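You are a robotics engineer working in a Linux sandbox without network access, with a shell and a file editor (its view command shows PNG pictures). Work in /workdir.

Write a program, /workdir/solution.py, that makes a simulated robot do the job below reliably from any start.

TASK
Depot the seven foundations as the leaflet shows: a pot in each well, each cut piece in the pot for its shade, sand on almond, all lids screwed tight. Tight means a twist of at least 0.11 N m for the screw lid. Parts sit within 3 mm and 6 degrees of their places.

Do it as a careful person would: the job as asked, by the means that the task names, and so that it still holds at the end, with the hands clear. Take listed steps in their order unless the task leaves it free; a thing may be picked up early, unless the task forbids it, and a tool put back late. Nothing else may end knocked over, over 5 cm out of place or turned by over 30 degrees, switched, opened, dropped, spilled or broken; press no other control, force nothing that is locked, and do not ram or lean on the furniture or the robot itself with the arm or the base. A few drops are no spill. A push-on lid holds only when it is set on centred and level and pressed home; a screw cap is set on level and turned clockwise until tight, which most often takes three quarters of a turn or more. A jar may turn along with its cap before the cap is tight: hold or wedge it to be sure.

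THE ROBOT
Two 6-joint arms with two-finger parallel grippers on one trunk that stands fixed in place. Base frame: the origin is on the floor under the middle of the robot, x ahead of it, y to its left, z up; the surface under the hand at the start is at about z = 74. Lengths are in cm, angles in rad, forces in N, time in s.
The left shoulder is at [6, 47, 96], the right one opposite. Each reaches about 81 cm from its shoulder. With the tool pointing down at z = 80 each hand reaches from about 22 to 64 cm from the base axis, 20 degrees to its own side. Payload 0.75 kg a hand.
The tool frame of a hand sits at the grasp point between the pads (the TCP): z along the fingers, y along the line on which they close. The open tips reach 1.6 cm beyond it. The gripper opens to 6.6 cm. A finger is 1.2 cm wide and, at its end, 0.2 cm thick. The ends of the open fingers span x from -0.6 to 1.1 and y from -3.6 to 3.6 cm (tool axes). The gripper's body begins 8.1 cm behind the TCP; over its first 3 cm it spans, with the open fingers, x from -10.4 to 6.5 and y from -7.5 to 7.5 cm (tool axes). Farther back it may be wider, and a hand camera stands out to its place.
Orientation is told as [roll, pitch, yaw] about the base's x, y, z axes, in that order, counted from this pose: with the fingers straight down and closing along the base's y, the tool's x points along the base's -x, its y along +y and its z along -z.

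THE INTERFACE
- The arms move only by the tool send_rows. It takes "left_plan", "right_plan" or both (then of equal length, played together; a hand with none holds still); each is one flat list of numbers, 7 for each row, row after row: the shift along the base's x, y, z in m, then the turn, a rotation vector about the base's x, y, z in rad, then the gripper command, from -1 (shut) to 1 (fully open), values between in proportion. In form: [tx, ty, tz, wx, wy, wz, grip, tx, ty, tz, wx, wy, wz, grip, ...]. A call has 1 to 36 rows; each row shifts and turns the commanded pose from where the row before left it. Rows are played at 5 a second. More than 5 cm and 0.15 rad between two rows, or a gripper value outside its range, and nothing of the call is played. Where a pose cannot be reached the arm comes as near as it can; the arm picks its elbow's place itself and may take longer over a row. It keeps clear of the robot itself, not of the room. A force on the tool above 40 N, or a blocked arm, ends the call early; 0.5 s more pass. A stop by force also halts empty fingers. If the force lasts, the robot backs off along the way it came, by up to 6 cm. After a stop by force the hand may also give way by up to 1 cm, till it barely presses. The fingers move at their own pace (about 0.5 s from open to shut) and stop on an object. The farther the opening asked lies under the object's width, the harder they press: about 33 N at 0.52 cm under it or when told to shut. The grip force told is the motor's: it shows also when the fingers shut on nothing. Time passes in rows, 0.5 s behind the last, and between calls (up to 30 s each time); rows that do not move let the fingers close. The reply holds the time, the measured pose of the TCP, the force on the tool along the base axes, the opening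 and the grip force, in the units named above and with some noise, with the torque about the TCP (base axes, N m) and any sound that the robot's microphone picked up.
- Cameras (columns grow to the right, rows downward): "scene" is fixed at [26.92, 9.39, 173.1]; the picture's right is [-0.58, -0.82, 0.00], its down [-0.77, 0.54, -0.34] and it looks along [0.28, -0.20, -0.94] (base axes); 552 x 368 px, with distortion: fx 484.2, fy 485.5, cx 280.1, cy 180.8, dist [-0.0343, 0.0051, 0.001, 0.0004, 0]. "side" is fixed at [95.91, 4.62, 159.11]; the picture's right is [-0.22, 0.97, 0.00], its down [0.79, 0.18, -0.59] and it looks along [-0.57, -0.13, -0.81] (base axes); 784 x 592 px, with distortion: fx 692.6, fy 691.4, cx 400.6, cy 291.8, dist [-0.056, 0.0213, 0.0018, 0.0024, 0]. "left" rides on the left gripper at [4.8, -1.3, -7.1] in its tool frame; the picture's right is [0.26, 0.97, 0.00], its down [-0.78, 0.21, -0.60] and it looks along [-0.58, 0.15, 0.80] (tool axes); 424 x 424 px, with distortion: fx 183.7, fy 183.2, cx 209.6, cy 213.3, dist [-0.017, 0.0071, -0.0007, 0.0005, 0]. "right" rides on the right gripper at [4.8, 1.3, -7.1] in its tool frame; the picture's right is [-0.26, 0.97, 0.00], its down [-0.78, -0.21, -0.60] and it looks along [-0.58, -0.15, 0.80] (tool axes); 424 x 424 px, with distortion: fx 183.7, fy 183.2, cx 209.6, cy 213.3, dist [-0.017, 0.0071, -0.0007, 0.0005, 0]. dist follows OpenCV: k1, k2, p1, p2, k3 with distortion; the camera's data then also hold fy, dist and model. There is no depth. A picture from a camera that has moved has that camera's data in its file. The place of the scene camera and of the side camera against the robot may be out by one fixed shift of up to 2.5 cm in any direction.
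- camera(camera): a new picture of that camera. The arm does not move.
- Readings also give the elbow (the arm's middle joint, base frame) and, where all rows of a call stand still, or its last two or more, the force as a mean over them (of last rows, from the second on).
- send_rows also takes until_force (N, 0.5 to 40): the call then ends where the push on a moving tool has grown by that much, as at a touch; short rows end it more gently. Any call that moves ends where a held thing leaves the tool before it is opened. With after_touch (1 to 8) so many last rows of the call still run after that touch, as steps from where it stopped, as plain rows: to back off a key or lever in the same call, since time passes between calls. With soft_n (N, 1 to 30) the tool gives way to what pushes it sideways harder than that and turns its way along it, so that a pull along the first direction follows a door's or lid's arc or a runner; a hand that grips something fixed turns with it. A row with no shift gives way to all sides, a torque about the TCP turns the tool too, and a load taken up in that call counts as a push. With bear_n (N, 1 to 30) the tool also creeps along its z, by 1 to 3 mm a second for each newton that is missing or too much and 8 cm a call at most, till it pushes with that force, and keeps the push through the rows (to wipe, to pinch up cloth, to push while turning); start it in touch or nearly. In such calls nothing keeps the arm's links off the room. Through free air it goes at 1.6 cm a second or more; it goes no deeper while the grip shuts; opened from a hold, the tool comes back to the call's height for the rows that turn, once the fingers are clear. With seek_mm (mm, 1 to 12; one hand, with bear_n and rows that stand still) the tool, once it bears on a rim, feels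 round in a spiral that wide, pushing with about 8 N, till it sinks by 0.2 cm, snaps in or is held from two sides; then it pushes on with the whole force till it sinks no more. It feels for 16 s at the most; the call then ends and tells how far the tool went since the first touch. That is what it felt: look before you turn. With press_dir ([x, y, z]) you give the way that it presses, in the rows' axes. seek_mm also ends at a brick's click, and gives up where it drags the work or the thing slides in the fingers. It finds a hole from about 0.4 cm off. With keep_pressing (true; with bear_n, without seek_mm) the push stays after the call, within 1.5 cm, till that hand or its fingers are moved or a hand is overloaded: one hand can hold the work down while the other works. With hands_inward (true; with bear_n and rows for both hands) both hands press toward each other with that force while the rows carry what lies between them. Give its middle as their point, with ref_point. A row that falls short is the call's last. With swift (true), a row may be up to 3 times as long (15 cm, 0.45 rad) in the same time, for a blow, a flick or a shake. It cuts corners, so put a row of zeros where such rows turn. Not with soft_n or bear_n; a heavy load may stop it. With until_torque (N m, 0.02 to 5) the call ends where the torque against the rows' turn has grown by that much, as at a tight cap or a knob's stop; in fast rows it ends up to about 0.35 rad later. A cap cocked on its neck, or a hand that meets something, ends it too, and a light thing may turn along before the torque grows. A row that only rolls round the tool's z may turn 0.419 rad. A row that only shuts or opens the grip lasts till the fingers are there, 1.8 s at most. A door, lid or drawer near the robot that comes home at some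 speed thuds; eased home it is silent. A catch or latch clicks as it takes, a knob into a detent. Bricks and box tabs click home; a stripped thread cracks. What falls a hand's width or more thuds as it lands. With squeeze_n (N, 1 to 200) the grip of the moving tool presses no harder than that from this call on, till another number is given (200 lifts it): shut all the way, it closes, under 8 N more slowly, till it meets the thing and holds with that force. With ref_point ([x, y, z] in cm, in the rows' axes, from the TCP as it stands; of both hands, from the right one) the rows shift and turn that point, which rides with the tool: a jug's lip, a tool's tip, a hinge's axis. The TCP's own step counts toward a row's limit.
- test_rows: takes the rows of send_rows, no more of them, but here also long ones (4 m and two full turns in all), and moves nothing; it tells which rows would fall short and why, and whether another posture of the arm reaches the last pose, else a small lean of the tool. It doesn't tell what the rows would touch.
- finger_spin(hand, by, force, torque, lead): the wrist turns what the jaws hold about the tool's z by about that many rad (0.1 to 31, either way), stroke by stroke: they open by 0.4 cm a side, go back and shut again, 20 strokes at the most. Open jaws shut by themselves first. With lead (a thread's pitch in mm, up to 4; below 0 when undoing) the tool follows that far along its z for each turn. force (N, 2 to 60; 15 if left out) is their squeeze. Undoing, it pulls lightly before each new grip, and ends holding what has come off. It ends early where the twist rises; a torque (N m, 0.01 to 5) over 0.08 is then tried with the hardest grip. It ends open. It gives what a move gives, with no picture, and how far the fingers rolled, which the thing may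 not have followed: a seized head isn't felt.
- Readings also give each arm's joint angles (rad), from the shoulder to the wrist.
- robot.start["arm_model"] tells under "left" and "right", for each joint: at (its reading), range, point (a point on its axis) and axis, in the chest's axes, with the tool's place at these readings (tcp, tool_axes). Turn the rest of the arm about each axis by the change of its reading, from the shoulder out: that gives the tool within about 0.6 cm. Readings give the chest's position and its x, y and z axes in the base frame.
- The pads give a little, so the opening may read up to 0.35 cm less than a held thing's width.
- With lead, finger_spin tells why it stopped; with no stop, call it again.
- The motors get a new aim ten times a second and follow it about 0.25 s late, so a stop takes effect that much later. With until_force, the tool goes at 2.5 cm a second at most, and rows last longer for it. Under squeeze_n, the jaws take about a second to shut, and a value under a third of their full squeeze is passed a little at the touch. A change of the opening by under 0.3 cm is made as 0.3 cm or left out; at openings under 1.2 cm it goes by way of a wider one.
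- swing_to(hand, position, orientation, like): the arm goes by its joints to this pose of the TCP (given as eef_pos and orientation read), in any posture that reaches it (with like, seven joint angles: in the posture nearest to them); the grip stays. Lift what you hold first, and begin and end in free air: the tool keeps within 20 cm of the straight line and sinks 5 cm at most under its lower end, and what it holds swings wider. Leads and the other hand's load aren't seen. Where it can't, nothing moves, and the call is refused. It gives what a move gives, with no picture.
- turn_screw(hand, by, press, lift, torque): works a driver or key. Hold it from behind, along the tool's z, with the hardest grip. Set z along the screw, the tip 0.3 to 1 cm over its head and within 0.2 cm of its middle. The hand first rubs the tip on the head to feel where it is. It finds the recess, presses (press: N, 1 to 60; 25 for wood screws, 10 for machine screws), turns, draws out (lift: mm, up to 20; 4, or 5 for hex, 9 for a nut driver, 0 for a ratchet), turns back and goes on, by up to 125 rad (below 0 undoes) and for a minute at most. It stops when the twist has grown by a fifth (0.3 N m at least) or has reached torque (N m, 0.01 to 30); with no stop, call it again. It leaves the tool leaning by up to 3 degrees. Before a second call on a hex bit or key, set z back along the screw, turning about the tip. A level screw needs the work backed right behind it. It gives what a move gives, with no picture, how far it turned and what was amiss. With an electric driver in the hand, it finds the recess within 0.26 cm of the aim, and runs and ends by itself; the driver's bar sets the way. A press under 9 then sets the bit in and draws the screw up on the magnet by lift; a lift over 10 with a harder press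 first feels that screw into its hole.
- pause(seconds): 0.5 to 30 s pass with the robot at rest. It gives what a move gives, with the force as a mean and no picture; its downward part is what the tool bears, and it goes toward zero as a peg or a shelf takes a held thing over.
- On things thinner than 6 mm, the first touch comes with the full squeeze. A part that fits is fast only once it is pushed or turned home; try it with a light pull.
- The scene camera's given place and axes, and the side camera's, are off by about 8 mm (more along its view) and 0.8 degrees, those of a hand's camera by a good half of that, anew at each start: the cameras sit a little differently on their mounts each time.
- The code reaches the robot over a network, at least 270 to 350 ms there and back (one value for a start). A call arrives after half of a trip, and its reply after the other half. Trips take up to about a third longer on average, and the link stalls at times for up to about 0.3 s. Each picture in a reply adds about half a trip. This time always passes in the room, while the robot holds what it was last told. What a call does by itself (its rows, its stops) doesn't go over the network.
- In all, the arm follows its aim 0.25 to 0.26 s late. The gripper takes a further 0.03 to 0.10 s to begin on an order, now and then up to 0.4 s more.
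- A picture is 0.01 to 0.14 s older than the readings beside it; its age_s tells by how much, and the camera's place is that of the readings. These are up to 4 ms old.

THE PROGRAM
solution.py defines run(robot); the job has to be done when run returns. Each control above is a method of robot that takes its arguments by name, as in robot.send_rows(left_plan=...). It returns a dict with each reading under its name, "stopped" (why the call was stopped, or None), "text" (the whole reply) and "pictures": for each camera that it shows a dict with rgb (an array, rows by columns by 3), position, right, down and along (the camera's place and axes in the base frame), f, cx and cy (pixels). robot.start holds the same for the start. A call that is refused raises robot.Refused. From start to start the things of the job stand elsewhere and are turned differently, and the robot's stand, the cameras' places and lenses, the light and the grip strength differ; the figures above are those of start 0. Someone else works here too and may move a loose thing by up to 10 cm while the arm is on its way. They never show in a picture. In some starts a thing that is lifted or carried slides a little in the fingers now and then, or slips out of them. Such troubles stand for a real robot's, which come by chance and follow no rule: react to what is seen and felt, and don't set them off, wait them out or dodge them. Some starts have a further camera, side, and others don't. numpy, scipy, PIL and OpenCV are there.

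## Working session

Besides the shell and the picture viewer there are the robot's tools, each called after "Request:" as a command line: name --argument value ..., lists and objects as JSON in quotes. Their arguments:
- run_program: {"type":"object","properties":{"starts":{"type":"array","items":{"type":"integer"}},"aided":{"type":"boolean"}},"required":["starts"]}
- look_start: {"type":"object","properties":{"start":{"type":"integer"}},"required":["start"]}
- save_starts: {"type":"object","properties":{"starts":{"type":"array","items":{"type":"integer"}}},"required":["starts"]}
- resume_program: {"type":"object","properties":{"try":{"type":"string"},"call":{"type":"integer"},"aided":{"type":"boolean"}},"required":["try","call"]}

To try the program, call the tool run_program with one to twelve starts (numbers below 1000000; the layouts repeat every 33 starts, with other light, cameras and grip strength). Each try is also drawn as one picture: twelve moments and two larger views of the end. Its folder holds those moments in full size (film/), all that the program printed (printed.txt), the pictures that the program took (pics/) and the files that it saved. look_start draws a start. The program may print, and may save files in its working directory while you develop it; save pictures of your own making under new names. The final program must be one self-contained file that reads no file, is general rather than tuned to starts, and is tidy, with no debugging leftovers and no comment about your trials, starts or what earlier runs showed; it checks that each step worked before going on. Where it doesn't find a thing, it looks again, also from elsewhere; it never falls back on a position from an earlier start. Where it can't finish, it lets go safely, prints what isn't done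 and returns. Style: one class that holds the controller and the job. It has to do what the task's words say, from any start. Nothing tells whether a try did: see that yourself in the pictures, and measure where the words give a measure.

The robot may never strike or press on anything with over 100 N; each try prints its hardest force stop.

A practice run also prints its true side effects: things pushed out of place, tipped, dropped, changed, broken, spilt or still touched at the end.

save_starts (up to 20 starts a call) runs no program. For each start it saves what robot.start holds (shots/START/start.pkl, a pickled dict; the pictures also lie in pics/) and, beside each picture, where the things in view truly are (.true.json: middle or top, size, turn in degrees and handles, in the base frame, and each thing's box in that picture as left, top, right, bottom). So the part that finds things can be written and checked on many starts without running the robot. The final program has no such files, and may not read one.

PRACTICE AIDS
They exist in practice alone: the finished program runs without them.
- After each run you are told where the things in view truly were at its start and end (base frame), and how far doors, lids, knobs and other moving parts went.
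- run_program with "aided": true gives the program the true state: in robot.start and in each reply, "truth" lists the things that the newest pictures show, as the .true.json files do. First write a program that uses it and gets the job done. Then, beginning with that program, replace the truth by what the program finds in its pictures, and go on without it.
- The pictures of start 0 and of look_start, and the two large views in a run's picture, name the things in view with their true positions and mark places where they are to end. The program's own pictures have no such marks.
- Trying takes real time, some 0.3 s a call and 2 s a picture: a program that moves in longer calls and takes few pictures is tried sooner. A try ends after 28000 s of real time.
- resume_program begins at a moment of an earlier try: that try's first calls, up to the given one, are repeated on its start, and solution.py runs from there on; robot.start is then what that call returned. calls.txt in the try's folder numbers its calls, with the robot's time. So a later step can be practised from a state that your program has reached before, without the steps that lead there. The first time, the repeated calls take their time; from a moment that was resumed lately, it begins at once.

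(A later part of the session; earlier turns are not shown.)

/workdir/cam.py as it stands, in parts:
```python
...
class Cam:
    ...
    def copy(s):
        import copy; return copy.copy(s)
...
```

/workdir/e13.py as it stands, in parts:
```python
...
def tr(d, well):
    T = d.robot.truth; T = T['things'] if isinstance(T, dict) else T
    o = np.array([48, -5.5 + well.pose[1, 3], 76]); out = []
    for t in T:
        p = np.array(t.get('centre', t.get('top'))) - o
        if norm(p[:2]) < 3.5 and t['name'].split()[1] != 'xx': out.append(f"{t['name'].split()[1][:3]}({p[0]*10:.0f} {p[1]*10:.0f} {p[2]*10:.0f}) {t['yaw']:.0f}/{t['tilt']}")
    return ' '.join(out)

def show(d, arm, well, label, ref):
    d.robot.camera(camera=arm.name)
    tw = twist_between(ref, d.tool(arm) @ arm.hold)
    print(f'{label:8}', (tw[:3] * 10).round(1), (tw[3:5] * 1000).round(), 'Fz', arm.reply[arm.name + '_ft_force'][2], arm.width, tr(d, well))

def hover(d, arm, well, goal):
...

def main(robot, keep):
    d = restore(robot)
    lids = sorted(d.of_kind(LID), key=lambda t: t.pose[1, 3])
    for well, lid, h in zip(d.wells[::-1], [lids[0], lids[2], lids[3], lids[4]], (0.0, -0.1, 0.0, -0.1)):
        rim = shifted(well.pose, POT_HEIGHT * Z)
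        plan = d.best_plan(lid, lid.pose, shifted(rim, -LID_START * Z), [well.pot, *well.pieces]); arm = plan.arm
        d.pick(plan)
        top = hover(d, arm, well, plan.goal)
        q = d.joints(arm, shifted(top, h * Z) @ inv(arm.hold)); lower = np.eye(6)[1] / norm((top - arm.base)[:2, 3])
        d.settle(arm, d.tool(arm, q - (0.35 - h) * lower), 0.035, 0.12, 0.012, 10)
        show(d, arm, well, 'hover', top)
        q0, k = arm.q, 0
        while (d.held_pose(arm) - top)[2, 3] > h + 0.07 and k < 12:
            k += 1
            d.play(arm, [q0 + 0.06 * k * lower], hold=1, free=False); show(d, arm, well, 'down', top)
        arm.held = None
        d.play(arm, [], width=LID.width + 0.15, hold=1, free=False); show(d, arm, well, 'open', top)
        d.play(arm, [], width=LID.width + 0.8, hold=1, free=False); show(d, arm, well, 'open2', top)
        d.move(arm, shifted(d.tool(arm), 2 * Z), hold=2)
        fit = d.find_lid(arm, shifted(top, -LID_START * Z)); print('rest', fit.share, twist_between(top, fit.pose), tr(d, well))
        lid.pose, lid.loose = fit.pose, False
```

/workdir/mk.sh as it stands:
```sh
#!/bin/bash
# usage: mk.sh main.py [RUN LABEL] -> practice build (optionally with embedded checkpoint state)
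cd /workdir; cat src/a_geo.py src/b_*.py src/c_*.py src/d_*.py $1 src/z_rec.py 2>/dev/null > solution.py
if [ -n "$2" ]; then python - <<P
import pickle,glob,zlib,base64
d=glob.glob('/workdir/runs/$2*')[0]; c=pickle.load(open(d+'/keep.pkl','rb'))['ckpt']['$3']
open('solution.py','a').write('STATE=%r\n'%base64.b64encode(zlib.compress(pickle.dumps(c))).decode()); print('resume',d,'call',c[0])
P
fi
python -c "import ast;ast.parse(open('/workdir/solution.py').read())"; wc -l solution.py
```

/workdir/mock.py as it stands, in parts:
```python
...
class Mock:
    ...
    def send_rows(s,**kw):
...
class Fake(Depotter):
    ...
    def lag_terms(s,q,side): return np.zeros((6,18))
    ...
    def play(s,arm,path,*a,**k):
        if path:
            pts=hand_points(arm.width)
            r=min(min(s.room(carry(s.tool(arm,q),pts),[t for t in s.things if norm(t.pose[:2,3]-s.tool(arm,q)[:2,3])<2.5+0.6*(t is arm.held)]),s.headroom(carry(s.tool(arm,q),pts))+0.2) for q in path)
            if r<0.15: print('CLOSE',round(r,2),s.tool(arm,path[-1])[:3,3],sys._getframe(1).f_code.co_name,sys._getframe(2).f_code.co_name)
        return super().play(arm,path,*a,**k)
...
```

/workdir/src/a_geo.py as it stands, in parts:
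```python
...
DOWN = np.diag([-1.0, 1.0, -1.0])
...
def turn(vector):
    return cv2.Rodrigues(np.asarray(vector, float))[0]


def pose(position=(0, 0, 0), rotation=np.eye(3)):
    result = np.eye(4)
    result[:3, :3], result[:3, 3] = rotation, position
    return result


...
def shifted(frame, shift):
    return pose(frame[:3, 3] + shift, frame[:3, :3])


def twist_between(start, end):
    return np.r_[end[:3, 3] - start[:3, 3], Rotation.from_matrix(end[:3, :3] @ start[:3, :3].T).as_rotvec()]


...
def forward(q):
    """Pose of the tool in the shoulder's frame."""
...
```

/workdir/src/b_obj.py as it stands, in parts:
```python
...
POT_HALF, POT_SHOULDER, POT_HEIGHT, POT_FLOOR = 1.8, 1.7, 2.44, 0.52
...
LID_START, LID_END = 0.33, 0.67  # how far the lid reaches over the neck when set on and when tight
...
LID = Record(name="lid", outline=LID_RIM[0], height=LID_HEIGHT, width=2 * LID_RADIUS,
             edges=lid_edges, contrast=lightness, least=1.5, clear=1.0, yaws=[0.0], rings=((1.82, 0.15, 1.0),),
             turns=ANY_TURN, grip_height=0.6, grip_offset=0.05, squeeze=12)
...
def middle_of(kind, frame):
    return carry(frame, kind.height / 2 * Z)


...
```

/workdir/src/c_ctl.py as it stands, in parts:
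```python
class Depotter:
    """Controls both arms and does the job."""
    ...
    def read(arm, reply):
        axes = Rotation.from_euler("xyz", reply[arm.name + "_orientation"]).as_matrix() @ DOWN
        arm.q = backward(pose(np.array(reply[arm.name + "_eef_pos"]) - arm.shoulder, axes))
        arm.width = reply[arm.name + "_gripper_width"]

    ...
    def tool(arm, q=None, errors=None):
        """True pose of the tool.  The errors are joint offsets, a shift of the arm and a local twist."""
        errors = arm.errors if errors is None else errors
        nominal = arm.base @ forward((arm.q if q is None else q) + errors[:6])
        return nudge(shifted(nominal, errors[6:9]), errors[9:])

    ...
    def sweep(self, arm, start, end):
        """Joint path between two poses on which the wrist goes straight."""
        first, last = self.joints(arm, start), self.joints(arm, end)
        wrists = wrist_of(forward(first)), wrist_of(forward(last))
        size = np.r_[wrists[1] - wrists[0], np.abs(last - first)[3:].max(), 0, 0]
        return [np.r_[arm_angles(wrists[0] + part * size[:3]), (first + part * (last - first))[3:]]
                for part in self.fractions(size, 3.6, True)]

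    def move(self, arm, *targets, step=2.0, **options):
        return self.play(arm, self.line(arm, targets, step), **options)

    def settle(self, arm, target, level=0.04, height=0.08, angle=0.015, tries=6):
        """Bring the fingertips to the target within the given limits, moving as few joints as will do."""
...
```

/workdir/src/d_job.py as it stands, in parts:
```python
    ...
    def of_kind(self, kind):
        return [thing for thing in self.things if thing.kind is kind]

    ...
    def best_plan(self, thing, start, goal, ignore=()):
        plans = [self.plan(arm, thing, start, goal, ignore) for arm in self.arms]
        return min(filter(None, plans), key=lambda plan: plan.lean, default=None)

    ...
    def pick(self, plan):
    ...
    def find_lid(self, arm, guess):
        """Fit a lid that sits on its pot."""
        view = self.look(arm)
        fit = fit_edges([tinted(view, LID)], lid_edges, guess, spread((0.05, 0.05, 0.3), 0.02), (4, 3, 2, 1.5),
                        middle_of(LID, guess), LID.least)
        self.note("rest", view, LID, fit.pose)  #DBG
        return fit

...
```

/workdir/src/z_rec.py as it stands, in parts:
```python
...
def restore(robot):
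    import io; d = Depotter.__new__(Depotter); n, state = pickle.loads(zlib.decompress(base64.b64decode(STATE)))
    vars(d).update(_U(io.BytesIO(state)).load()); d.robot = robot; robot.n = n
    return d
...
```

Request:
resume_program --try "020_start34" --call 246 --aided true

```text
start 34: the program ran to its end; ended at 638 s after 149 calls; force stops 0; side effects: none; picture: runs/021_start34/film.png
truly, at the start (base frame, cm): square pot middle [38.2, 28.5, 75.2], turned 169.0 degrees; square pot middle [55.5, 17.5, 76.0], turned -122.0 degrees; square pot middle [64.1, 27.9, 75.2], turned -36.0 degrees; square pot middle [36.1, -6.5, 76.0], turned -145.0 degrees; square pot middle [33.3, 6.4, 76.0], turned 92.0 degrees; square pot middle [31.2, -26.2, 75.6], turned 103.0 degrees; cut cocoa piece middle [57.6, 9.5, 81.6], turned -90.0 degrees; cut chestnut piece middle [57.6, 4.5, 81.5], turned -90.0 degrees; cut amber piece middle [57.6, -0.5, 81.5], turned -90.0 degrees; cut toffee piece middle [57.6, -5.5, 81.5], turned -90.0 degrees; cut honey piece middle [57.6, -10.5, 81.5], turned -90.0 degrees; cut almond piece middle [57.6, -15.5, 81.5], turned -90.0 degrees; cut sand piece middle [57.6, -20.5, 81.5], turned -90.0 degrees; screw lid middle [60.1, -33.1, 75.1], turned 7.0 degrees; screw lid middle [49.1, -28.1, 75.3], turned 61.0 degrees; screw lid middle [43.2, -29.8, 75.3], turned -90.0 degrees
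truly, at the end (base frame, cm): square pot middle [47.9, 10.3, 76.4], turned -180.0 degrees; square pot middle [47.9, -2.4, 76.4], turned 180.0 degrees; square pot middle [47.9, 4.0, 76.4], turned 0.0 degrees; square pot middle [47.9, -15.0, 76.4], turned -180.0 degrees; square pot middle [47.9, -8.6, 76.4], turned 0.0 degrees; square pot middle [48.0, -21.2, 76.4], turned 0.0 degrees; cut cocoa piece middle [47.9, 10.2, 76.2], turned -105.0 degrees; cut chestnut piece middle [47.9, 3.9, 76.2], turned -90.0 degrees; cut amber piece middle [48.0, -2.4, 76.2], turned -91.0 degrees; cut toffee piece middle [47.9, -8.6, 76.2], turned -90.0 degrees; cut honey piece middle [47.9, -15.0, 76.2], turned -75.0 degrees; cut almond piece middle [48.0, -21.1, 76.2], turned -90.0 degrees; cut sand piece middle [47.8, -21.1, 77.1], turned 16.0 degrees; screw lid middle [60.1, -33.1, 75.1], turned 7.0 degrees; screw lid middle [47.9, -8.6, 77.8], turned 60.0 degrees; screw lid middle [47.9, -15.0, 77.8], turned -77.0 degrees
1  0.    0.01 -0.   -0.03 -0.  ] 152 [-0.05  0.03 -0.03]
   hold 1.68 [-0.01  0.    0.   -0.   -0.02 -0.  ] 145 [-0.02 -0.03 -0.03]
hover    [0.7 0.7 3.5] [-3. -6.] Fz -0.1 3.62 pot(-1 2 4) 0/0 tof(-1 1 2) -90/0 lid(0 2 25) 60/1
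down     [1.  0.9 2.8] [-1. -8.] Fz 1.2 3.62 pot(-1 2 4) 0/0 tof(-1 1 2) -90/0 lid(0 2 24) 60/0
down     [0.9 0.9 2.6] [-1. -8.] Fz 0.9 3.62 pot(-1 2 4) 0/0 tof(-1 1 2) -90/0 lid(0 2 24) 60/0
down     [0.9 0.9 2.5] [ 0. -6.] Fz 0.9 3.62 pot(-1 2 4) 0/0 tof(-1 1 2) -90/0 lid(0 2 24) 60/0
down     [1.  0.8 2.3] [-2. -7.] Fz 1.6 3.62 pot(-1 2 4) 0/0 tof(-1 1 2) -90/0 lid(0 2 24) 60/1
down     [-0.3  1.2  1.6] [-4. -5.] Fz 1.8 3.62 pot(-1 2 4) 0/0 tof(-1 1 2) -90/0 lid(-1 2 23) 61/1
down     [-0.2  0.1  0.7] [-10.  -3.] Fz 0.6 3.62 pot(-1 2 4) 0/0 tof(-1 1 2) -90/0 lid(-1 2 22) 60/1
down     [-0.7  0.1 -0.9] [-10.  -1.] Fz 2.3 3.62 pot(-1 2 4) 0/0 tof(-1 1 2) -90/0 lid(-1 2 20) 60/1
open     [-0.7 -0.1 -1.1] [-10.  -1.] Fz -0.2 3.82 pot(-1 2 4) 0/0 tof(-1 1 2) -90/0 lid(-1 2 18) 60/0
open2    [-0.8 -0.1 -1.2] [-10.  -1.] Fz -0.9 4.52 pot(-1 2 4) 0/0 tof(-1 1 2) -90/0 lid(-1 2 18) 60/0
rest 0.8571428571428571 [ 0.    0.02 -0.35  0.   -0.01 -0.  ] pot(-1 2 4) 0/0 tof(-1 1 2) -90/0 lid(-1 2 18) 60/0
pick lid right 9 [-19.2 -13.9  74. ] call 351
   sight 1.66 [0.02 0.03 0.02] 157
   grip 3.64 8.4 [0.04 0.01 0.03]
   hold 1.5 [ 0.02 -0.   -0.02  0.01 -0.   -0.  ] 112 [-0.01  0.06  0.02]
   hold 1.36 [ 0.03 -0.   -0.01  0.   -0.01 -0.  ] 124 [ 0.01 -0.01 -0.01]
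hover    [1.2 0.7 1.7] [ 7. -8.] Fz -1.0 3.64 pot(0 1 4) -180/0 amb(0 -1 2) -90/0
down     [1.3 0.8 1.2] [ 8. -8.] Fz 0.5 3.64 pot(0 1 4) -180/0 amb(0 -1 2) -90/0
down     [1.1 0.7 0.8] [ 8. -8.] Fz 0.4 3.64 pot(0 1 4) -180/0 amb(0 -1 2) -90/0
down     [0.9 0.6 0.4] [ 7. -7.] Fz 1.6 3.64 pot(0 1 4) -180/0 amb(0 -1 2) -90/0
down     [1.2 0.7 0.2] [ 8. -8.] Fz 2.3 3.64 pot(0 1 4) -180/0 amb(0 -1 2) -90/0
down     [1.2 0.8 0. ] [ 8. -8.] Fz 2.7 3.64 pot(0 1 4) -180/0 amb(0 -1 2) -90/0
down     [ 0.8  0.7 -0.2] [ 8. -5.] Fz 2.2 3.64 pot(-1 1 4) -180/1 amb(0 -1 2) -90/1
down     [ 0.7  0.7 -0.2] [ 8. -5.] Fz 3.2 3.64 pot(-1 1 4) -180/1 amb(0 -1 2) -90/1
down     [-1.1 -0.1 -2.6] [-0.  0.] Fz 2.3 3.64 pot(-1 -0 5) -180/1 amb(0 -0 3) -91/1
open     [-0.6  0.1 -2.8] [ 2. -3.] Fz 0.7 3.84 pot(-1 -0 4) 180/0 amb(0 -0 2) -91/0
open2    [-1.8 -0.6 -3.1] [-3.  4.] Fz -0.4 4.54 pot(-1 -0 4) 180/0 amb(0 -0 2) -91/0
rest 0.9 [-0.13 -0.01 -0.38  0.   -0.    0.  ] pot(-1 -0 4) 180/0 amb(0 -0 2) -91/0
```

```bash
cd /workdir && ls runs | tail -3 && cut -c1-170 runs/021_start34/out.txt | head -60
```

```text
020_start87
020_start94
021_start34
pick lid right 0 [  1.3 -31.7  74. ] call 246
   sight 1.67 [ 0.08 -0.08  0.04] 18
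   grip 3.64 10.3 [-0.08  0.    0.04]
   hold 1.64 [ 0.05 -0.01 -0.04 -0.   -0.01  0.  ] 123 [-0.03  0.06  0.01]
   hold 1.65 [ 0.05 -0.01 -0.04 -0.   -0.02  0.  ] 122 [-0.03 -0.   -0.  ]
hover    [1.1 0.9 3.3] [ 9. -9.] Fz -1.2 3.64 pot(0 1 4) 0/0 alm(0 1 2) -90/0 san(-2 1 11) 16/0
down     [1.3 0.2 3.2] [  8. -10.] Fz 2.6 3.64 pot(0 1 4) 0/0 alm(0 1 2) -90/0 san(-2 1 11) 16/0
down     [1.1 0.2 2.9] [ 7. -9.] Fz 1.0 3.64 pot(0 1 4) 0/0 alm(0 1 2) -90/0 san(-2 1 11) 16/0
down     [-0.5  0.8  1.3] [ 7. -1.] Fz 0.8 3.64 pot(0 1 4) 0/0 alm(0 1 2) -90/0 san(-2 1 11) 16/0
down     [-0.1  0.6  1. ] [ 6. -2.] Fz 2.3 3.64 pot(0 1 4) 0/0 alm(0 1 2) -90/0 san(-2 1 11) 16/0
down     [-0.3  0.4 -0.3] [4. 1.] Fz 1.6 3.64 pot(0 1 4) 0/0 alm(0 1 2) -90/0 san(-2 1 11) 16/0
open     [-0.7 -0.7 -0.4] [0. 1.] Fz 0.3 3.84 pot(0 1 4) 0/0 alm(0 1 2) -90/0 san(-2 1 11) 16/0
open2    [-1.  -0.2 -0.4] [3. 3.] Fz -0.5 4.54 pot(0 1 4) 0/0 alm(0 1 2) -90/0 san(-2 1 11) 16/0
rest 0.8285714285714286 [-0.04 -0.02 -0.37  0.    0.   -0.  ] pot(0 1 4) 0/0 alm(0 1 2) -90/0 san(-2 1 11) 16/0
pick lid right 0 [ -4.8 -24.3  74.9] call 279
   sight 1.34 [ 0.04 -0.06 -0.09] 98
   grip 3.66 8.2 [-0.04  0.07 -0.01]
   hold 1.58 [ 0.05 -0.   -0.   -0.01 -0.02 -0.  ] 140 [-0.02  0.01 -0.08]
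   hold 1.65 [ 0.03 -0.    0.01 -0.   -0.02 -0.  ] 132 [-0.03 -0.01 -0.04]
hover    [1.4 1.  4.1] [ 7. -8.] Fz -0.1 3.64 pot(-1 0 4) -180/0 hon(0 -1 2) -75/0 lid(0 1 25) -77/0
down     [1.2 0.4 0.6] [ 2. -8.] Fz 2.2 3.64 pot(-1 0 4) -180/0 hon(0 -1 2) -75/0 lid(0 0 21) -77/0
down     [0.7 0.1 0.7] [ 1. -5.] Fz -3.5 3.64 pot(-1 0 4) -180/0 hon(0 -1 2) -75/0 lid(0 0 22) -77/1
down     [1.  0.3 1.1] [ 1. -5.] Fz -1.2 3.64 pot(-1 0 4) -180/0 hon(0 -1 2) -75/0 lid(0 0 22) -77/1
down     [1.2 0.5 1.3] [ 0. -7.] Fz -0.8 3.64 pot(-1 0 4) -180/0 hon(0 -1 2) -75/0 lid(0 0 22) -77/0
down     [1.6 0.8 1.5] [ 4. -9.] Fz -0.7 3.64 pot(-1 0 4) -180/0 hon(0 -1 2) -75/0 lid(0 1 22) -77/0
down     [-0.2 -0.6 -2.6] [-3.  0.] Fz 1.5 3.64 pot(-1 0 4) -180/0 hon(-1 -1 2) -75/0 lid(-1 0 18) -77/0
open     [-0.9 -1.6 -5.1] [-5.  5.] Fz 1.8 3.9 pot(-1 0 4) -180/0 hon(-1 -1 2) -75/0 lid(-1 0 18) -77/0
open2    [-1.4 -1.6 -5.2] [-5.  8.] Fz 0.7 4.5 pot(-1 0 4) -180/0 hon(-1 -1 2) -75/0 lid(-1 0 18) -77/0
rest 0.8285714285714286 [-0.03 -0.03 -0.32  0.01 -0.   -0.  ] pot(-1 0 4) -180/0 hon(-1 -1 2) -75/0 lid(-1 0 18) -77/0
pick lid right 0 [  1.1 -22.6  74.9] call 312
   sight 1.36 [ 0.04 -0.   -0.01] 110
   grip 3.64 10.0 [ 0.05 -0.11 -0.03]
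   hold 1.57 [-0.01  0.    0.01 -0.   -0.03 -0.  ] 152 [-0.05  0.03 -0.03]
   hold 1.68 [-0.01  0.    0.   -0.   -0.02 -0.  ] 145 [-0.02 -0.03 -0.03]
hover    [0.7 0.7 3.5] [-3. -6.] Fz -0.1 3.62 pot(-1 2 4) 0/0 tof(-1 1 2) -90/0 lid(0 2 25) 60/1
down     [1.  0.9 2.8] [-1. -8.] Fz 1.2 3.62 pot(-1 2 4) 0/0 tof(-1 1 2) -90/0 lid(0 2 24) 60/0
down     [0.9 0.9 2.6] [-1. -8.] Fz 0.9 3.62 pot(-1 2 4) 0/0 tof(-1 1 2) -90/0 lid(0 2 24) 60/0
down     [0.9 0.9 2.5] [ 0. -6.] Fz 0.9 3.62 pot(-1 2 4) 0/0 tof(-1 1 2) -90/0 lid(0 2 24) 60/0
down     [1.  0.8 2.3] [-2. -7.] Fz 1.6 3.62 pot(-1 2 4) 0/0 tof(-1 1 2) -90/0 lid(0 2 24) 60/1
down     [-0.3  1.2  1.6] [-4. -5.] Fz 1.8 3.62 pot(-1 2 4) 0/0 tof(-1 1 2) -90/0 lid(-1 2 23) 61/1
down     [-0.2  0.1  0.7] [-10.  -3.] Fz 0.6 3.62 pot(-1 2 4) 0/0 tof(-1 1 2) -90/0 lid(-1 2 22) 60/1
down     [-0.7  0.1 -0.9] [-10.  -1.] Fz 2.3 3.62 pot(-1 2 4) 0/0 tof(-1 1 2) -90/0 lid(-1 2 20) 60/1
open     [-0.7 -0.1 -1.1] [-10.  -1.] Fz -0.2 3.82 pot(-1 2 4) 0/0 tof(-1 1 2) -90/0 lid(-1 2 18) 60/0
open2    [-0.8 -0.1 -1.2] [-10.  -1.] Fz -0.9 4.52 pot(-1 2 4) 0/0 tof(-1 1 2) -90/0 lid(-1 2 18) 60/0
rest 0.8571428571428571 [ 0.    0.02 -0.35  0.   -0.01 -0.  ] pot(-1 2 4) 0/0 tof(-1 1 2) -90/0 lid(-1 2 18) 60/0
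pick lid right 9 [-19.2 -13.9  74. ] call 351
   sight 1.66 [0.02 0.03 0.02] 157
   grip 3.64 8.4 [0.04 0.01 0.03]
   hold 1.5 [ 0.02 -0.   -0.02  0.01 -0.   -0.  ] 112 [-0.01  0.06  0.02]
   hold 1.36 [ 0.03 -0.   -0.01  0.   -0.01 -0.  ] 124 [ 0.01 -0.01 -0.01]
hover    [1.2 0.7 1.7] [ 7. -8.] Fz -1.0 3.64 pot(0 1 4) -180/0 amb(0 -1 2) -90/0
down     [1.3 0.8 1.2] [ 8. -8.] Fz 0.5 3.64 pot(0 1 4) -180/0 amb(0 -1 2) -90/0
down     [1.1 0.7 0.8] [ 8. -8.] Fz 0.4 3.64 pot(0 1 4) -180/0 amb(0 -1 2) -90/0
down     [0.9 0.6 0.4] [ 7. -7.] Fz 1.6 3.64 pot(0 1 4) -180/0 amb(0 -1 2) -90/0
down     [1.2 0.7 0.2] [ 8. -8.] Fz 2.3 3.64 pot(0 1 4) -180/0 amb(0 -1 2) -90/0
down     [1.2 0.8 0. ] [ 8. -8.] Fz 2.7 3.64 pot(0 1 4) -180/0 amb(0 -1 2) -90/0
down     [ 0.8  0.7 -0.2] [ 8. -5.] Fz 2.2 3.64 pot(-1 1 4) -180/1 amb(0 -1 2) -90/1
down     [ 0.7  0.7 -0.2] [ 8. -5.] Fz 3.2 3.64 pot(-1 1 4) -180/1 amb(0 -1 2) -90/1
down     [-1.1 -0.1 -2.6] [-0.  0.] Fz 2.3 3.64 pot(-1 -0 5) -180/1 amb(0 -0 3) -91/1
open     [-0.6  0.1 -2.8] [ 2. -3.] Fz 0.7 3.84 pot(-1 -0 4) 180/0 amb(0 -0 2) -91/0
```

```bash
cd /workdir
python - <<'E'
s=open('/workdir/e13.py').read()
s=s[:s.index('def main')]+'''def main(robot, keep):
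    d = restore(robot)
    lids = sorted(d.of_kind(LID), key=lambda t: t.pose[1, 3])
    trials = [(0, 0, 0.1), (0, 0, 0.2), (0.05, 0, 0.1), (0, 0.05, 0.1), (-0.08, 0, 0.1), (0, -0.08, 0.1), (0.1, 0, 0.1), (0, 0.1, 0.1), (0, 0, 0.3), (-0.12, 0, 0.1), (0, -0.12, 0.1), (0.15, 0, 0.1), (0, 0.15, 0.1), (-0.2, 0, 0.1)]
    for well, lid in zip(d.wells[::-1], [lids[0], lids[2], lids[3], lids[4]]):
        if not trials: break
        rim = shifted(well.pose, POT_HEIGHT * Z)
        plan = d.best_plan(lid, lid.pose, shifted(rim, -LID_START * Z), [well.pot, *well.pieces]); arm = plan.arm
        d.pick(plan)
        while trials:
            off = np.array(trials.pop(0))
            top = hover(d, arm, well, plan.goal)
            n = robot.n
            ok = d.settle(arm, shifted(top, off) @ inv(arm.hold), 0.03, 0.07, 0.015, 14)
            print('TRIAL', off, ok, robot.n - n)
            show(d, arm, well, 'hover', top)
            arm.held = None; tool = d.tool(arm)
            d.play(arm, [], width=LID.width + 0.15, hold=1, free=False); show(d, arm, well, 'open', top)
            d.play(arm, [], width=LID.width + 0.8, hold=1, free=False)
            d.move(arm, shifted(d.tool(arm), 2 * Z), hold=2)
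            fit = d.find_lid(arm, shifted(top, -LID_START * Z)); tw = twist_between(top, fit.pose); print('rest', round(fit.share, 2), tw, tr(d, well))
            lid.pose, lid.loose = fit.pose, False
            if fit.share < 0.6 or tw[2] > -0.2: break
            seat = pose(fit.pose[:3, 3], top[:3, :3]); grip = seat @ plan.grip
            d.move(arm, grip, hold=2); d.settle(arm, grip, 0.06, 0.1, 0.025)
            d.play(arm, [arm.q], width=0, hold=1, free=False, squeeze_n=12)
            arm.hold = arm.grasp = inv(d.tool(arm)) @ seat; arm.hold[1, 3] -= middle_of(LID, arm.hold)[1]
            d.move(arm, seat @ pose(0.05 * Z, turn(0.5 * Z)) @ inv(arm.hold), hold=1, free=False)
            d.move(arm, seat @ pose(0.7 * Z, turn(0.5 * Z)) @ inv(arm.hold), step=0.3, hold=2, free=False); show(d, arm, well, 'lift', top)
            arm.held = lid
'''
open('/workdir/e14.py','w').write(s)
E
./mk.sh e14.py 020_start34 pieces
```

```text
resume /workdir/runs/020_start34 call 246
1438 solution.py
```

Request:
resume_program --try "020_start34" --call 246 --aided true

```text
start 34: the program ran to its end; ended at 823 s after 256 calls; force stops 0; side effects: none; picture: runs/022_start34/film.png
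truly, at the start (base frame, cm): square pot middle [38.2, 28.5, 75.2], turned 169.0 degrees; square pot middle [55.5, 17.5, 76.0], turned -122.0 degrees; square pot middle [64.1, 27.9, 75.2], turned -36.0 degrees; square pot middle [36.1, -6.5, 76.0], turned -145.0 degrees; square pot middle [33.3, 6.4, 76.0], turned 92.0 degrees; square pot middle [31.2, -26.2, 75.6], turned 103.0 degrees; cut cocoa piece middle [57.6, 9.5, 81.6], turned -90.0 degrees; cut chestnut piece middle [57.6, 4.5, 81.5], turned -90.0 degrees; cut amber piece middle [57.6, -0.5, 81.5], turned -90.0 degrees; cut toffee piece middle [57.6, -5.5, 81.5], turned -90.0 degrees; cut honey piece middle [57.6, -10.5, 81.5], turned -90.0 degrees; cut almond piece middle [57.6, -15.5, 81.5], turned -90.0 degrees; cut sand piece middle [57.6, -20.5, 81.5], turned -90.0 degrees; screw lid middle [60.1, -33.1, 75.1], turned 7.0 degrees; screw lid middle [49.1, -28.1, 75.3], turned 61.0 degrees; screw lid middle [43.2, -29.8, 75.3], turned -90.0 degrees
truly, at the end (base frame, cm): square pot middle [47.9, 10.3, 76.4], turned -180.0 degrees; square pot middle [48.0, -2.2, 77.1], turned 164.0 degrees; square pot middle [47.9, 4.0, 76.4], turned 1.0 degrees; square pot middle [47.9, -14.8, 76.4], turned -180.0 degrees; square pot middle [48.0, -8.5, 76.9], turned -9.0 degrees; square pot middle [48.2, -21.1, 77.1], turned -18.0 degrees; cut cocoa piece middle [48.0, 10.2, 76.2], turned -105.0 degrees; cut chestnut piece middle [48.0, 3.9, 76.2], turned -90.0 degrees; cut amber piece middle [48.4, -2.3, 77.3], turned -48.0 degrees; cut toffee piece middle [47.7, -8.7, 76.6], turned -99.0 degrees; cut honey piece middle [48.0, -15.1, 76.2], turned -71.0 degrees; cut almond piece middle [48.2, -21.1, 76.9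], turned -108.0 degrees; cut sand piece middle [48.0, -21.0, 77.8], turned -1.0 degrees; screw lid middle [60.1, -33.1, 75.1], turned 7.0 degrees; screw lid middle [47.8, -8.8, 78.2], turned 39.0 degrees; screw lid middle [47.9, -14.8, 77.8], turned -100.0 degrees
54/11 hon(7 6 10) -98/11 lid(4 6 26) -126/11
open     [-1.   0.2  0. ] [-4. -1.] Fz 1.8 3.82 pot(7 9 11) 154/0 hon(8 8 9) -100/0 lid(7 9 25) -127/0
rest 0.26 [ 0.02  0.01 -0.31  0.    0.    0.  ] pot(7 9 11) 154/0 hon(8 8 9) -100/0 lid(7 9 25) -127/0
pick lid right 0 [  1.1 -22.6  74.9] call 384
   sight 1.29 [ 0.03  0.02 -0.04] 121
   grip 3.68 11.0 [-0.01 -0.02  0.08]
   hold 1.61 [ 0.02 -0.   -0.05 -0.   -0.01 -0.  ] 134 [-0.06 -0.04 -0.03]
   hold 1.61 [ 0.02  0.   -0.04 -0.   -0.02 -0.  ] 143 [-0.01 -0.01 -0.01]
TRIAL [ 0.   -0.08  0.1 ] True 9
hover    [ 0.1 -0.6  1. ] [  4. -11.] Fz -0.1 3.62 pot(0 1 4) 0/0 tof(0 -0 2) -90/0 lid(0 1 22) 60/1
open     [0.6 0.2 2.7] [  5. -12.] Fz 0.5 3.88 pot(0 1 4) 0/0 tof(0 -0 2) -90/0 lid(0 1 18) 60/0
rest 0.87 [ 0.02 -0.05 -0.36  0.   -0.01  0.  ] pot(0 1 4) 0/0 tof(0 -0 2) -90/0 lid(0 1 18) 60/0
lift     [-0.6 -1.   0.3] [-2.  5.] Fz -4.2 3.62 pot(-1 1 8) 2/2 tof(-1 1 6) -87/2 lid(-1 1 22) 65/2
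   hold 1.64 [ 0.02 -0.   -0.06  0.   -0.06  0.  ] 138 [-0.07  0.01 -0.04]
   hold 1.66 [ 0.01 -0.   -0.05 -0.   -0.06  0.  ] 138 [-0.02 -0.02 -0.03]
TRIAL [0.1 0.  0.1] False 14
hover    [0.5 0.5 0.5] [ 3. -2.] Fz 7.5 3.64 pot(1 3 10) -11/9 tof(1 3 8) -101/9 lid(0 2 23) 37/9
open     [-0.5 -2.1 -4.2] [-8. -1.] Fz 1.2 3.84 pot(0 2 10) -10/12 tof(1 2 7) -100/12 lid(-1 1 23) 38/12
rest 0.63 [-0.08 -0.11  0.11  0.01 -0.01 -0.  ] pot(0 2 9) -10/16 tof(-2 2 7) -99/16 lid(-2 -0 22) 39/16
pick lid right 9 [-19.2 -13.9  74. ] call 445
   sight 1.65 [0.02 0.04 0.01] 157
   grip 3.64 9.7 [-0.11 -0.03 -0.03]
   hold 1.32 [-0.01  0.   -0.02  0.   -0.01  0.  ] 114 [-0.01  0.08  0.05]
   hold 1.68 [-0.02 -0.   -0.03  0.   -0.01 -0.  ] 123 [0.02 0.   0.  ]
TRIAL [0.  0.1 0.1] True 7
hover    [-0.1  1.   1. ] [ 6. -1.] Fz -0.9 3.64 pot(0 1 4) -180/0 amb(0 -0 2) -90/0
open     [-1.   2.8  3.6] [13.  3.] Fz -0.2 3.8 pot(0 1 4) -180/0 amb(3 1 6) -33/90
rest 0.87 [-0.06  0.   -0.36  0.   -0.   -0.  ] pot(0 1 4) -180/0 amb(3 1 6) -33/90
lift     [-0.9 -0.2  2.1] [-2.  2.] Fz -2.5 3.6 pot(-1 1 8) -178/0 amb(3 1 10) -29/90
   hold 1.67 [-0.05 -0.01  0.15 -0.   -0.03 -0.  ] 113 [ 0.    0.06 -0.  ]
   hold 1.46 [-0.03 -0.01  0.1   0.01 -0.02 -0.  ] 141 [-0.02 -0.01  0.03]
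TRIAL [0.  0.  0.3] False 14
hover    [0.3 0.1 3.9] [ 5. -8.] Fz 4.7 3.6 pot(0 1 11) 164/0 amb(4 1 13) -48/90
open     [0.6 0.7 4. ] [  7. -10.] Fz 0.2 3.8 pot(0 1 11) 164/0 amb(4 1 13) -48/90
rest 0.46 [-0.02  0.02 -0.39  0.   -0.    0.  ] pot(0 1 11) 164/0 amb(4 1 13) -48/90
```

```bash
cd /workdir; grep -v "hold \|sight\|grip" runs/022_start34/out.txt | cut -c1-170
```

```text
pick lid right 0 [  1.3 -31.7  74. ] call 246
TRIAL [0.  0.  0.1] True 3
hover    [0.3 0.3 1.3] [ 5. -9.] Fz 0.4 3.64 pot(0 1 4) 0/0 alm(0 1 2) -90/0 san(-2 1 11) 16/0
open     [-0.9 -0.2  1.1] [ 3. -5.] Fz -0.5 3.84 pot(0 1 4) 0/0 alm(0 1 2) -90/0 san(-2 1 11) 16/0
rest 0.8 [-0.04 -0.01 -0.39  0.   -0.01  0.  ] pot(0 1 4) 0/0 alm(0 1 2) -90/0 san(-2 1 11) 16/0
lift     [-1.6 -1.3 -1.6] [-3. 10.] Fz -5.8 3.62 pot(-1 1 6) 2/3 alm(0 1 4) -88/3 san(-3 1 13) 19/3
TRIAL [0.  0.  0.2] False 14
hover    [ 1.  -0.3  2.8] [ 9. -3.] Fz 6.0 3.62 pot(1 1 11) -18/0 alm(2 1 8) -108/0 san(-1 2 17) -1/0
open     [ 0.6 -0.3  2.9] [ 9. -3.] Fz 0.8 3.8 pot(1 1 11) -18/0 alm(2 1 9) -108/0 san(0 2 18) -1/0
rest 0.41 [ 0.04 -0.03 -0.41  0.    0.    0.  ] pot(1 1 11) -18/0 alm(2 1 9) -108/0 san(0 2 18) -1/0
pick lid right 0 [ -4.8 -24.3  74.9] call 299
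TRIAL [0.05 0.   0.1 ] False 14
hover    [ 0.5 -0.6  1.4] [-0.  0.] Fz -1.1 3.64 pot(-1 0 4) -180/0 hon(-1 -1 2) -75/0 lid(-1 -1 23) -77/1
open     [ 0.6 -0.6  1.6] [-0.  0.] Fz -0.5 3.82 pot(-1 0 4) -180/0 hon(0 -1 2) -74/0 lid(-1 0 18) -77/0
rest 0.83 [-0.02 -0.02 -0.32  0.    0.   -0.  ] pot(-1 0 4) -180/0 hon(0 -1 2) -74/0 lid(-1 0 18) -77/0
lift     [ 1.3 -0.1  3.6] [-2.  1.] Fz -3.4 3.64 pot(0 0 4) -179/0 hon(1 -1 2) -72/0 lid(1 1 25) -70/2
TRIAL [0.   0.05 0.1 ] True 4
hover    [-0.2  0.3  0.8] [ 9. -9.] Fz -1.4 3.64 pot(0 1 4) -179/0 hon(2 0 2) -72/0 lid(0 1 21) -99/1
open     [-0.8  0.   0.8] [ 8. -5.] Fz 0.2 3.84 pot(0 1 4) -179/0 hon(2 0 2) -72/0 lid(0 1 18) -99/0
rest 0.83 [-0.03  0.02 -0.27  0.   -0.    0.  ] pot(0 1 4) -179/0 hon(2 0 2) -72/0 lid(0 1 18) -99/0
lift     [-1.3 -2.4  3.3] [-5.  2.] Fz -3.9 3.52 pot(0 1 11) -178/7 hon(1 0 8) -71/7 lid(0 3 24) -97/7
TRIAL [-0.08  0.    0.1 ] False 14
hover    [-0.9 -0.2  0. ] [-5. -3.] Fz 0.5 3.42 pot(6 8 13) 154/11 hon(7 6 10) -98/11 lid(4 6 26) -126/11
open     [-1.   0.2  0. ] [-4. -1.] Fz 1.8 3.82 pot(7 9 11) 154/0 hon(8 8 9) -100/0 lid(7 9 25) -127/0
rest 0.26 [ 0.02  0.01 -0.31  0.    0.    0.  ] pot(7 9 11) 154/0 hon(8 8 9) -100/0 lid(7 9 25) -127/0
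pick lid right 0 [  1.1 -22.6  74.9] call 384
TRIAL [ 0.   -0.08  0.1 ] True 9
hover    [ 0.1 -0.6  1. ] [  4. -11.] Fz -0.1 3.62 pot(0 1 4) 0/0 tof(0 -0 2) -90/0 lid(0 1 22) 60/1
open     [0.6 0.2 2.7] [  5. -12.] Fz 0.5 3.88 pot(0 1 4) 0/0 tof(0 -0 2) -90/0 lid(0 1 18) 60/0
rest 0.87 [ 0.02 -0.05 -0.36  0.   -0.01  0.  ] pot(0 1 4) 0/0 tof(0 -0 2) -90/0 lid(0 1 18) 60/0
lift     [-0.6 -1.   0.3] [-2.  5.] Fz -4.2 3.62 pot(-1 1 8) 2/2 tof(-1 1 6) -87/2 lid(-1 1 22) 65/2
TRIAL [0.1 0.  0.1] False 14
hover    [0.5 0.5 0.5] [ 3. -2.] Fz 7.5 3.64 pot(1 3 10) -11/9 tof(1 3 8) -101/9 lid(0 2 23) 37/9
open     [-0.5 -2.1 -4.2] [-8. -1.] Fz 1.2 3.84 pot(0 2 10) -10/12 tof(1 2 7) -100/12 lid(-1 1 23) 38/12
rest 0.63 [-0.08 -0.11  0.11  0.01 -0.01 -0.  ] pot(0 2 9) -10/16 tof(-2 2 7) -99/16 lid(-2 -0 22) 39/16
pick lid right 9 [-19.2 -13.9  74. ] call 445
TRIAL [0.  0.1 0.1] True 7
hover    [-0.1  1.   1. ] [ 6. -1.] Fz -0.9 3.64 pot(0 1 4) -180/0 amb(0 -0 2) -90/0
open     [-1.   2.8  3.6] [13.  3.] Fz -0.2 3.8 pot(0 1 4) -180/0 amb(3 1 6) -33/90
rest 0.87 [-0.06  0.   -0.36  0.   -0.   -0.  ] pot(0 1 4) -180/0 amb(3 1 6) -33/90
lift     [-0.9 -0.2  2.1] [-2.  2.] Fz -2.5 3.6 pot(-1 1 8) -178/0 amb(3 1 10) -29/90
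TRIAL [0.  0.  0.3] False 14
hover    [0.3 0.1 3.9] [ 5. -8.] Fz 4.7 3.6 pot(0 1 11) 164/0 amb(4 1 13) -48/90
open     [0.6 0.7 4. ] [  7. -10.] Fz 0.2 3.8 pot(0 1 11) 164/0 amb(4 1 13) -48/90
rest 0.46 [-0.02  0.02 -0.39  0.   -0.    0.  ] pot(0 1 11) 164/0 amb(4 1 13) -48/90
```

```bash
cd /workdir
cat > e15.py <<'E'


TAIL = 60
def main(robot, keep):
    d = Depotter(robot); arm = d.right; rng = np.random.default_rng(1)
    goal = pose((48, -15, 90), DOWN)
    d.play(arm, d.sweep(arm, d.tool(arm), goal), hold=3)
    for k in range(4): d.play(arm, [arm.q + (-1) ** k * 0.04 * np.ones(6)], hold=2)
    q0 = arm.q.copy(); out = {}
    def send(qs, hold, grip=1.0):
        rows = []
        for q in qs:
            aim = forward(q); s = twist_between(arm.aim, aim); arm.aim = aim
            rows.append([*s[:3] / 100, *s[3:], grip])
        rows += [[0] * 6 + [grip]] * hold
        arm.reply = robot.send_rows(right_plan=[float(v) for r in rows for v in r]); d.read(arm, arm.reply)
        return arm.q.copy()
    band = arm.lag[12:18].copy(); print('band', band * 1e3)
    centre = q0 - d.lag_terms(q0, np.zeros(6)) @ arm.lag[6:]
    def report(name, errs, more):
        e = np.array(errs) * 1e3; m = np.array(more) * 1e3; out[name] = (e, m)
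        print(f'{name:22} mean', e.mean(0).round(1), 'sd', e.std(0).round(2), 'recentre shift', m.mean(0).round(1), m.std(0).round(2))
    for name, back, shape in (('fast15+', 0.015, [1]), ('fast15-', -0.015, [1]), ('fast6+', 0.006, [1]), ('slow15+', 0.015, [.25, .5, .75, 1]), ('ease30+', 0.03, [.5, .85, 1]), ('fast30+', 0.03, [1]), ('vslow10+', 0.01, np.linspace(0.1, 1, 10))):
        errs, more = [], []
        for t in range(8):
            off = rng.uniform(-0.002, 0.002, 6); s = np.sign(back); c = centre + off
            qs = [c - back - s * band] * 3 + [c - back + s * band] + [c - back * (1 - f) + s * band for f in shape]
            q = send(qs, 1); errs.append(q - q0 - off)
            more.append(send([c + errs[-1]], 1, 0.6) - q)
        report(name, errs, more)
    for name, amps in (('dither fast', [2, -1.7, 1.45, -1.25, 1.1, -0.95, 0.8, -0.6, 0]), ('dither slow', np.repeat([1.6, -1.4, 1.25, -1.15, 1.05, -0.95, 0.85, -0.7, 0], 2))):
        errs, more = [], []
        for t in range(8):
            off = rng.uniform(-0.002, 0.002, 6); c = centre + off
            q = send([c + a * (band + 0.002) for a in amps], 1); errs.append(q - q0 - off)
            more.append(send([c], 1, 0.6) - q)
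        report(name, errs, more)
    keep['out'] = out
E
./mk.sh e15.py
```

```text
1419 solution.py
```

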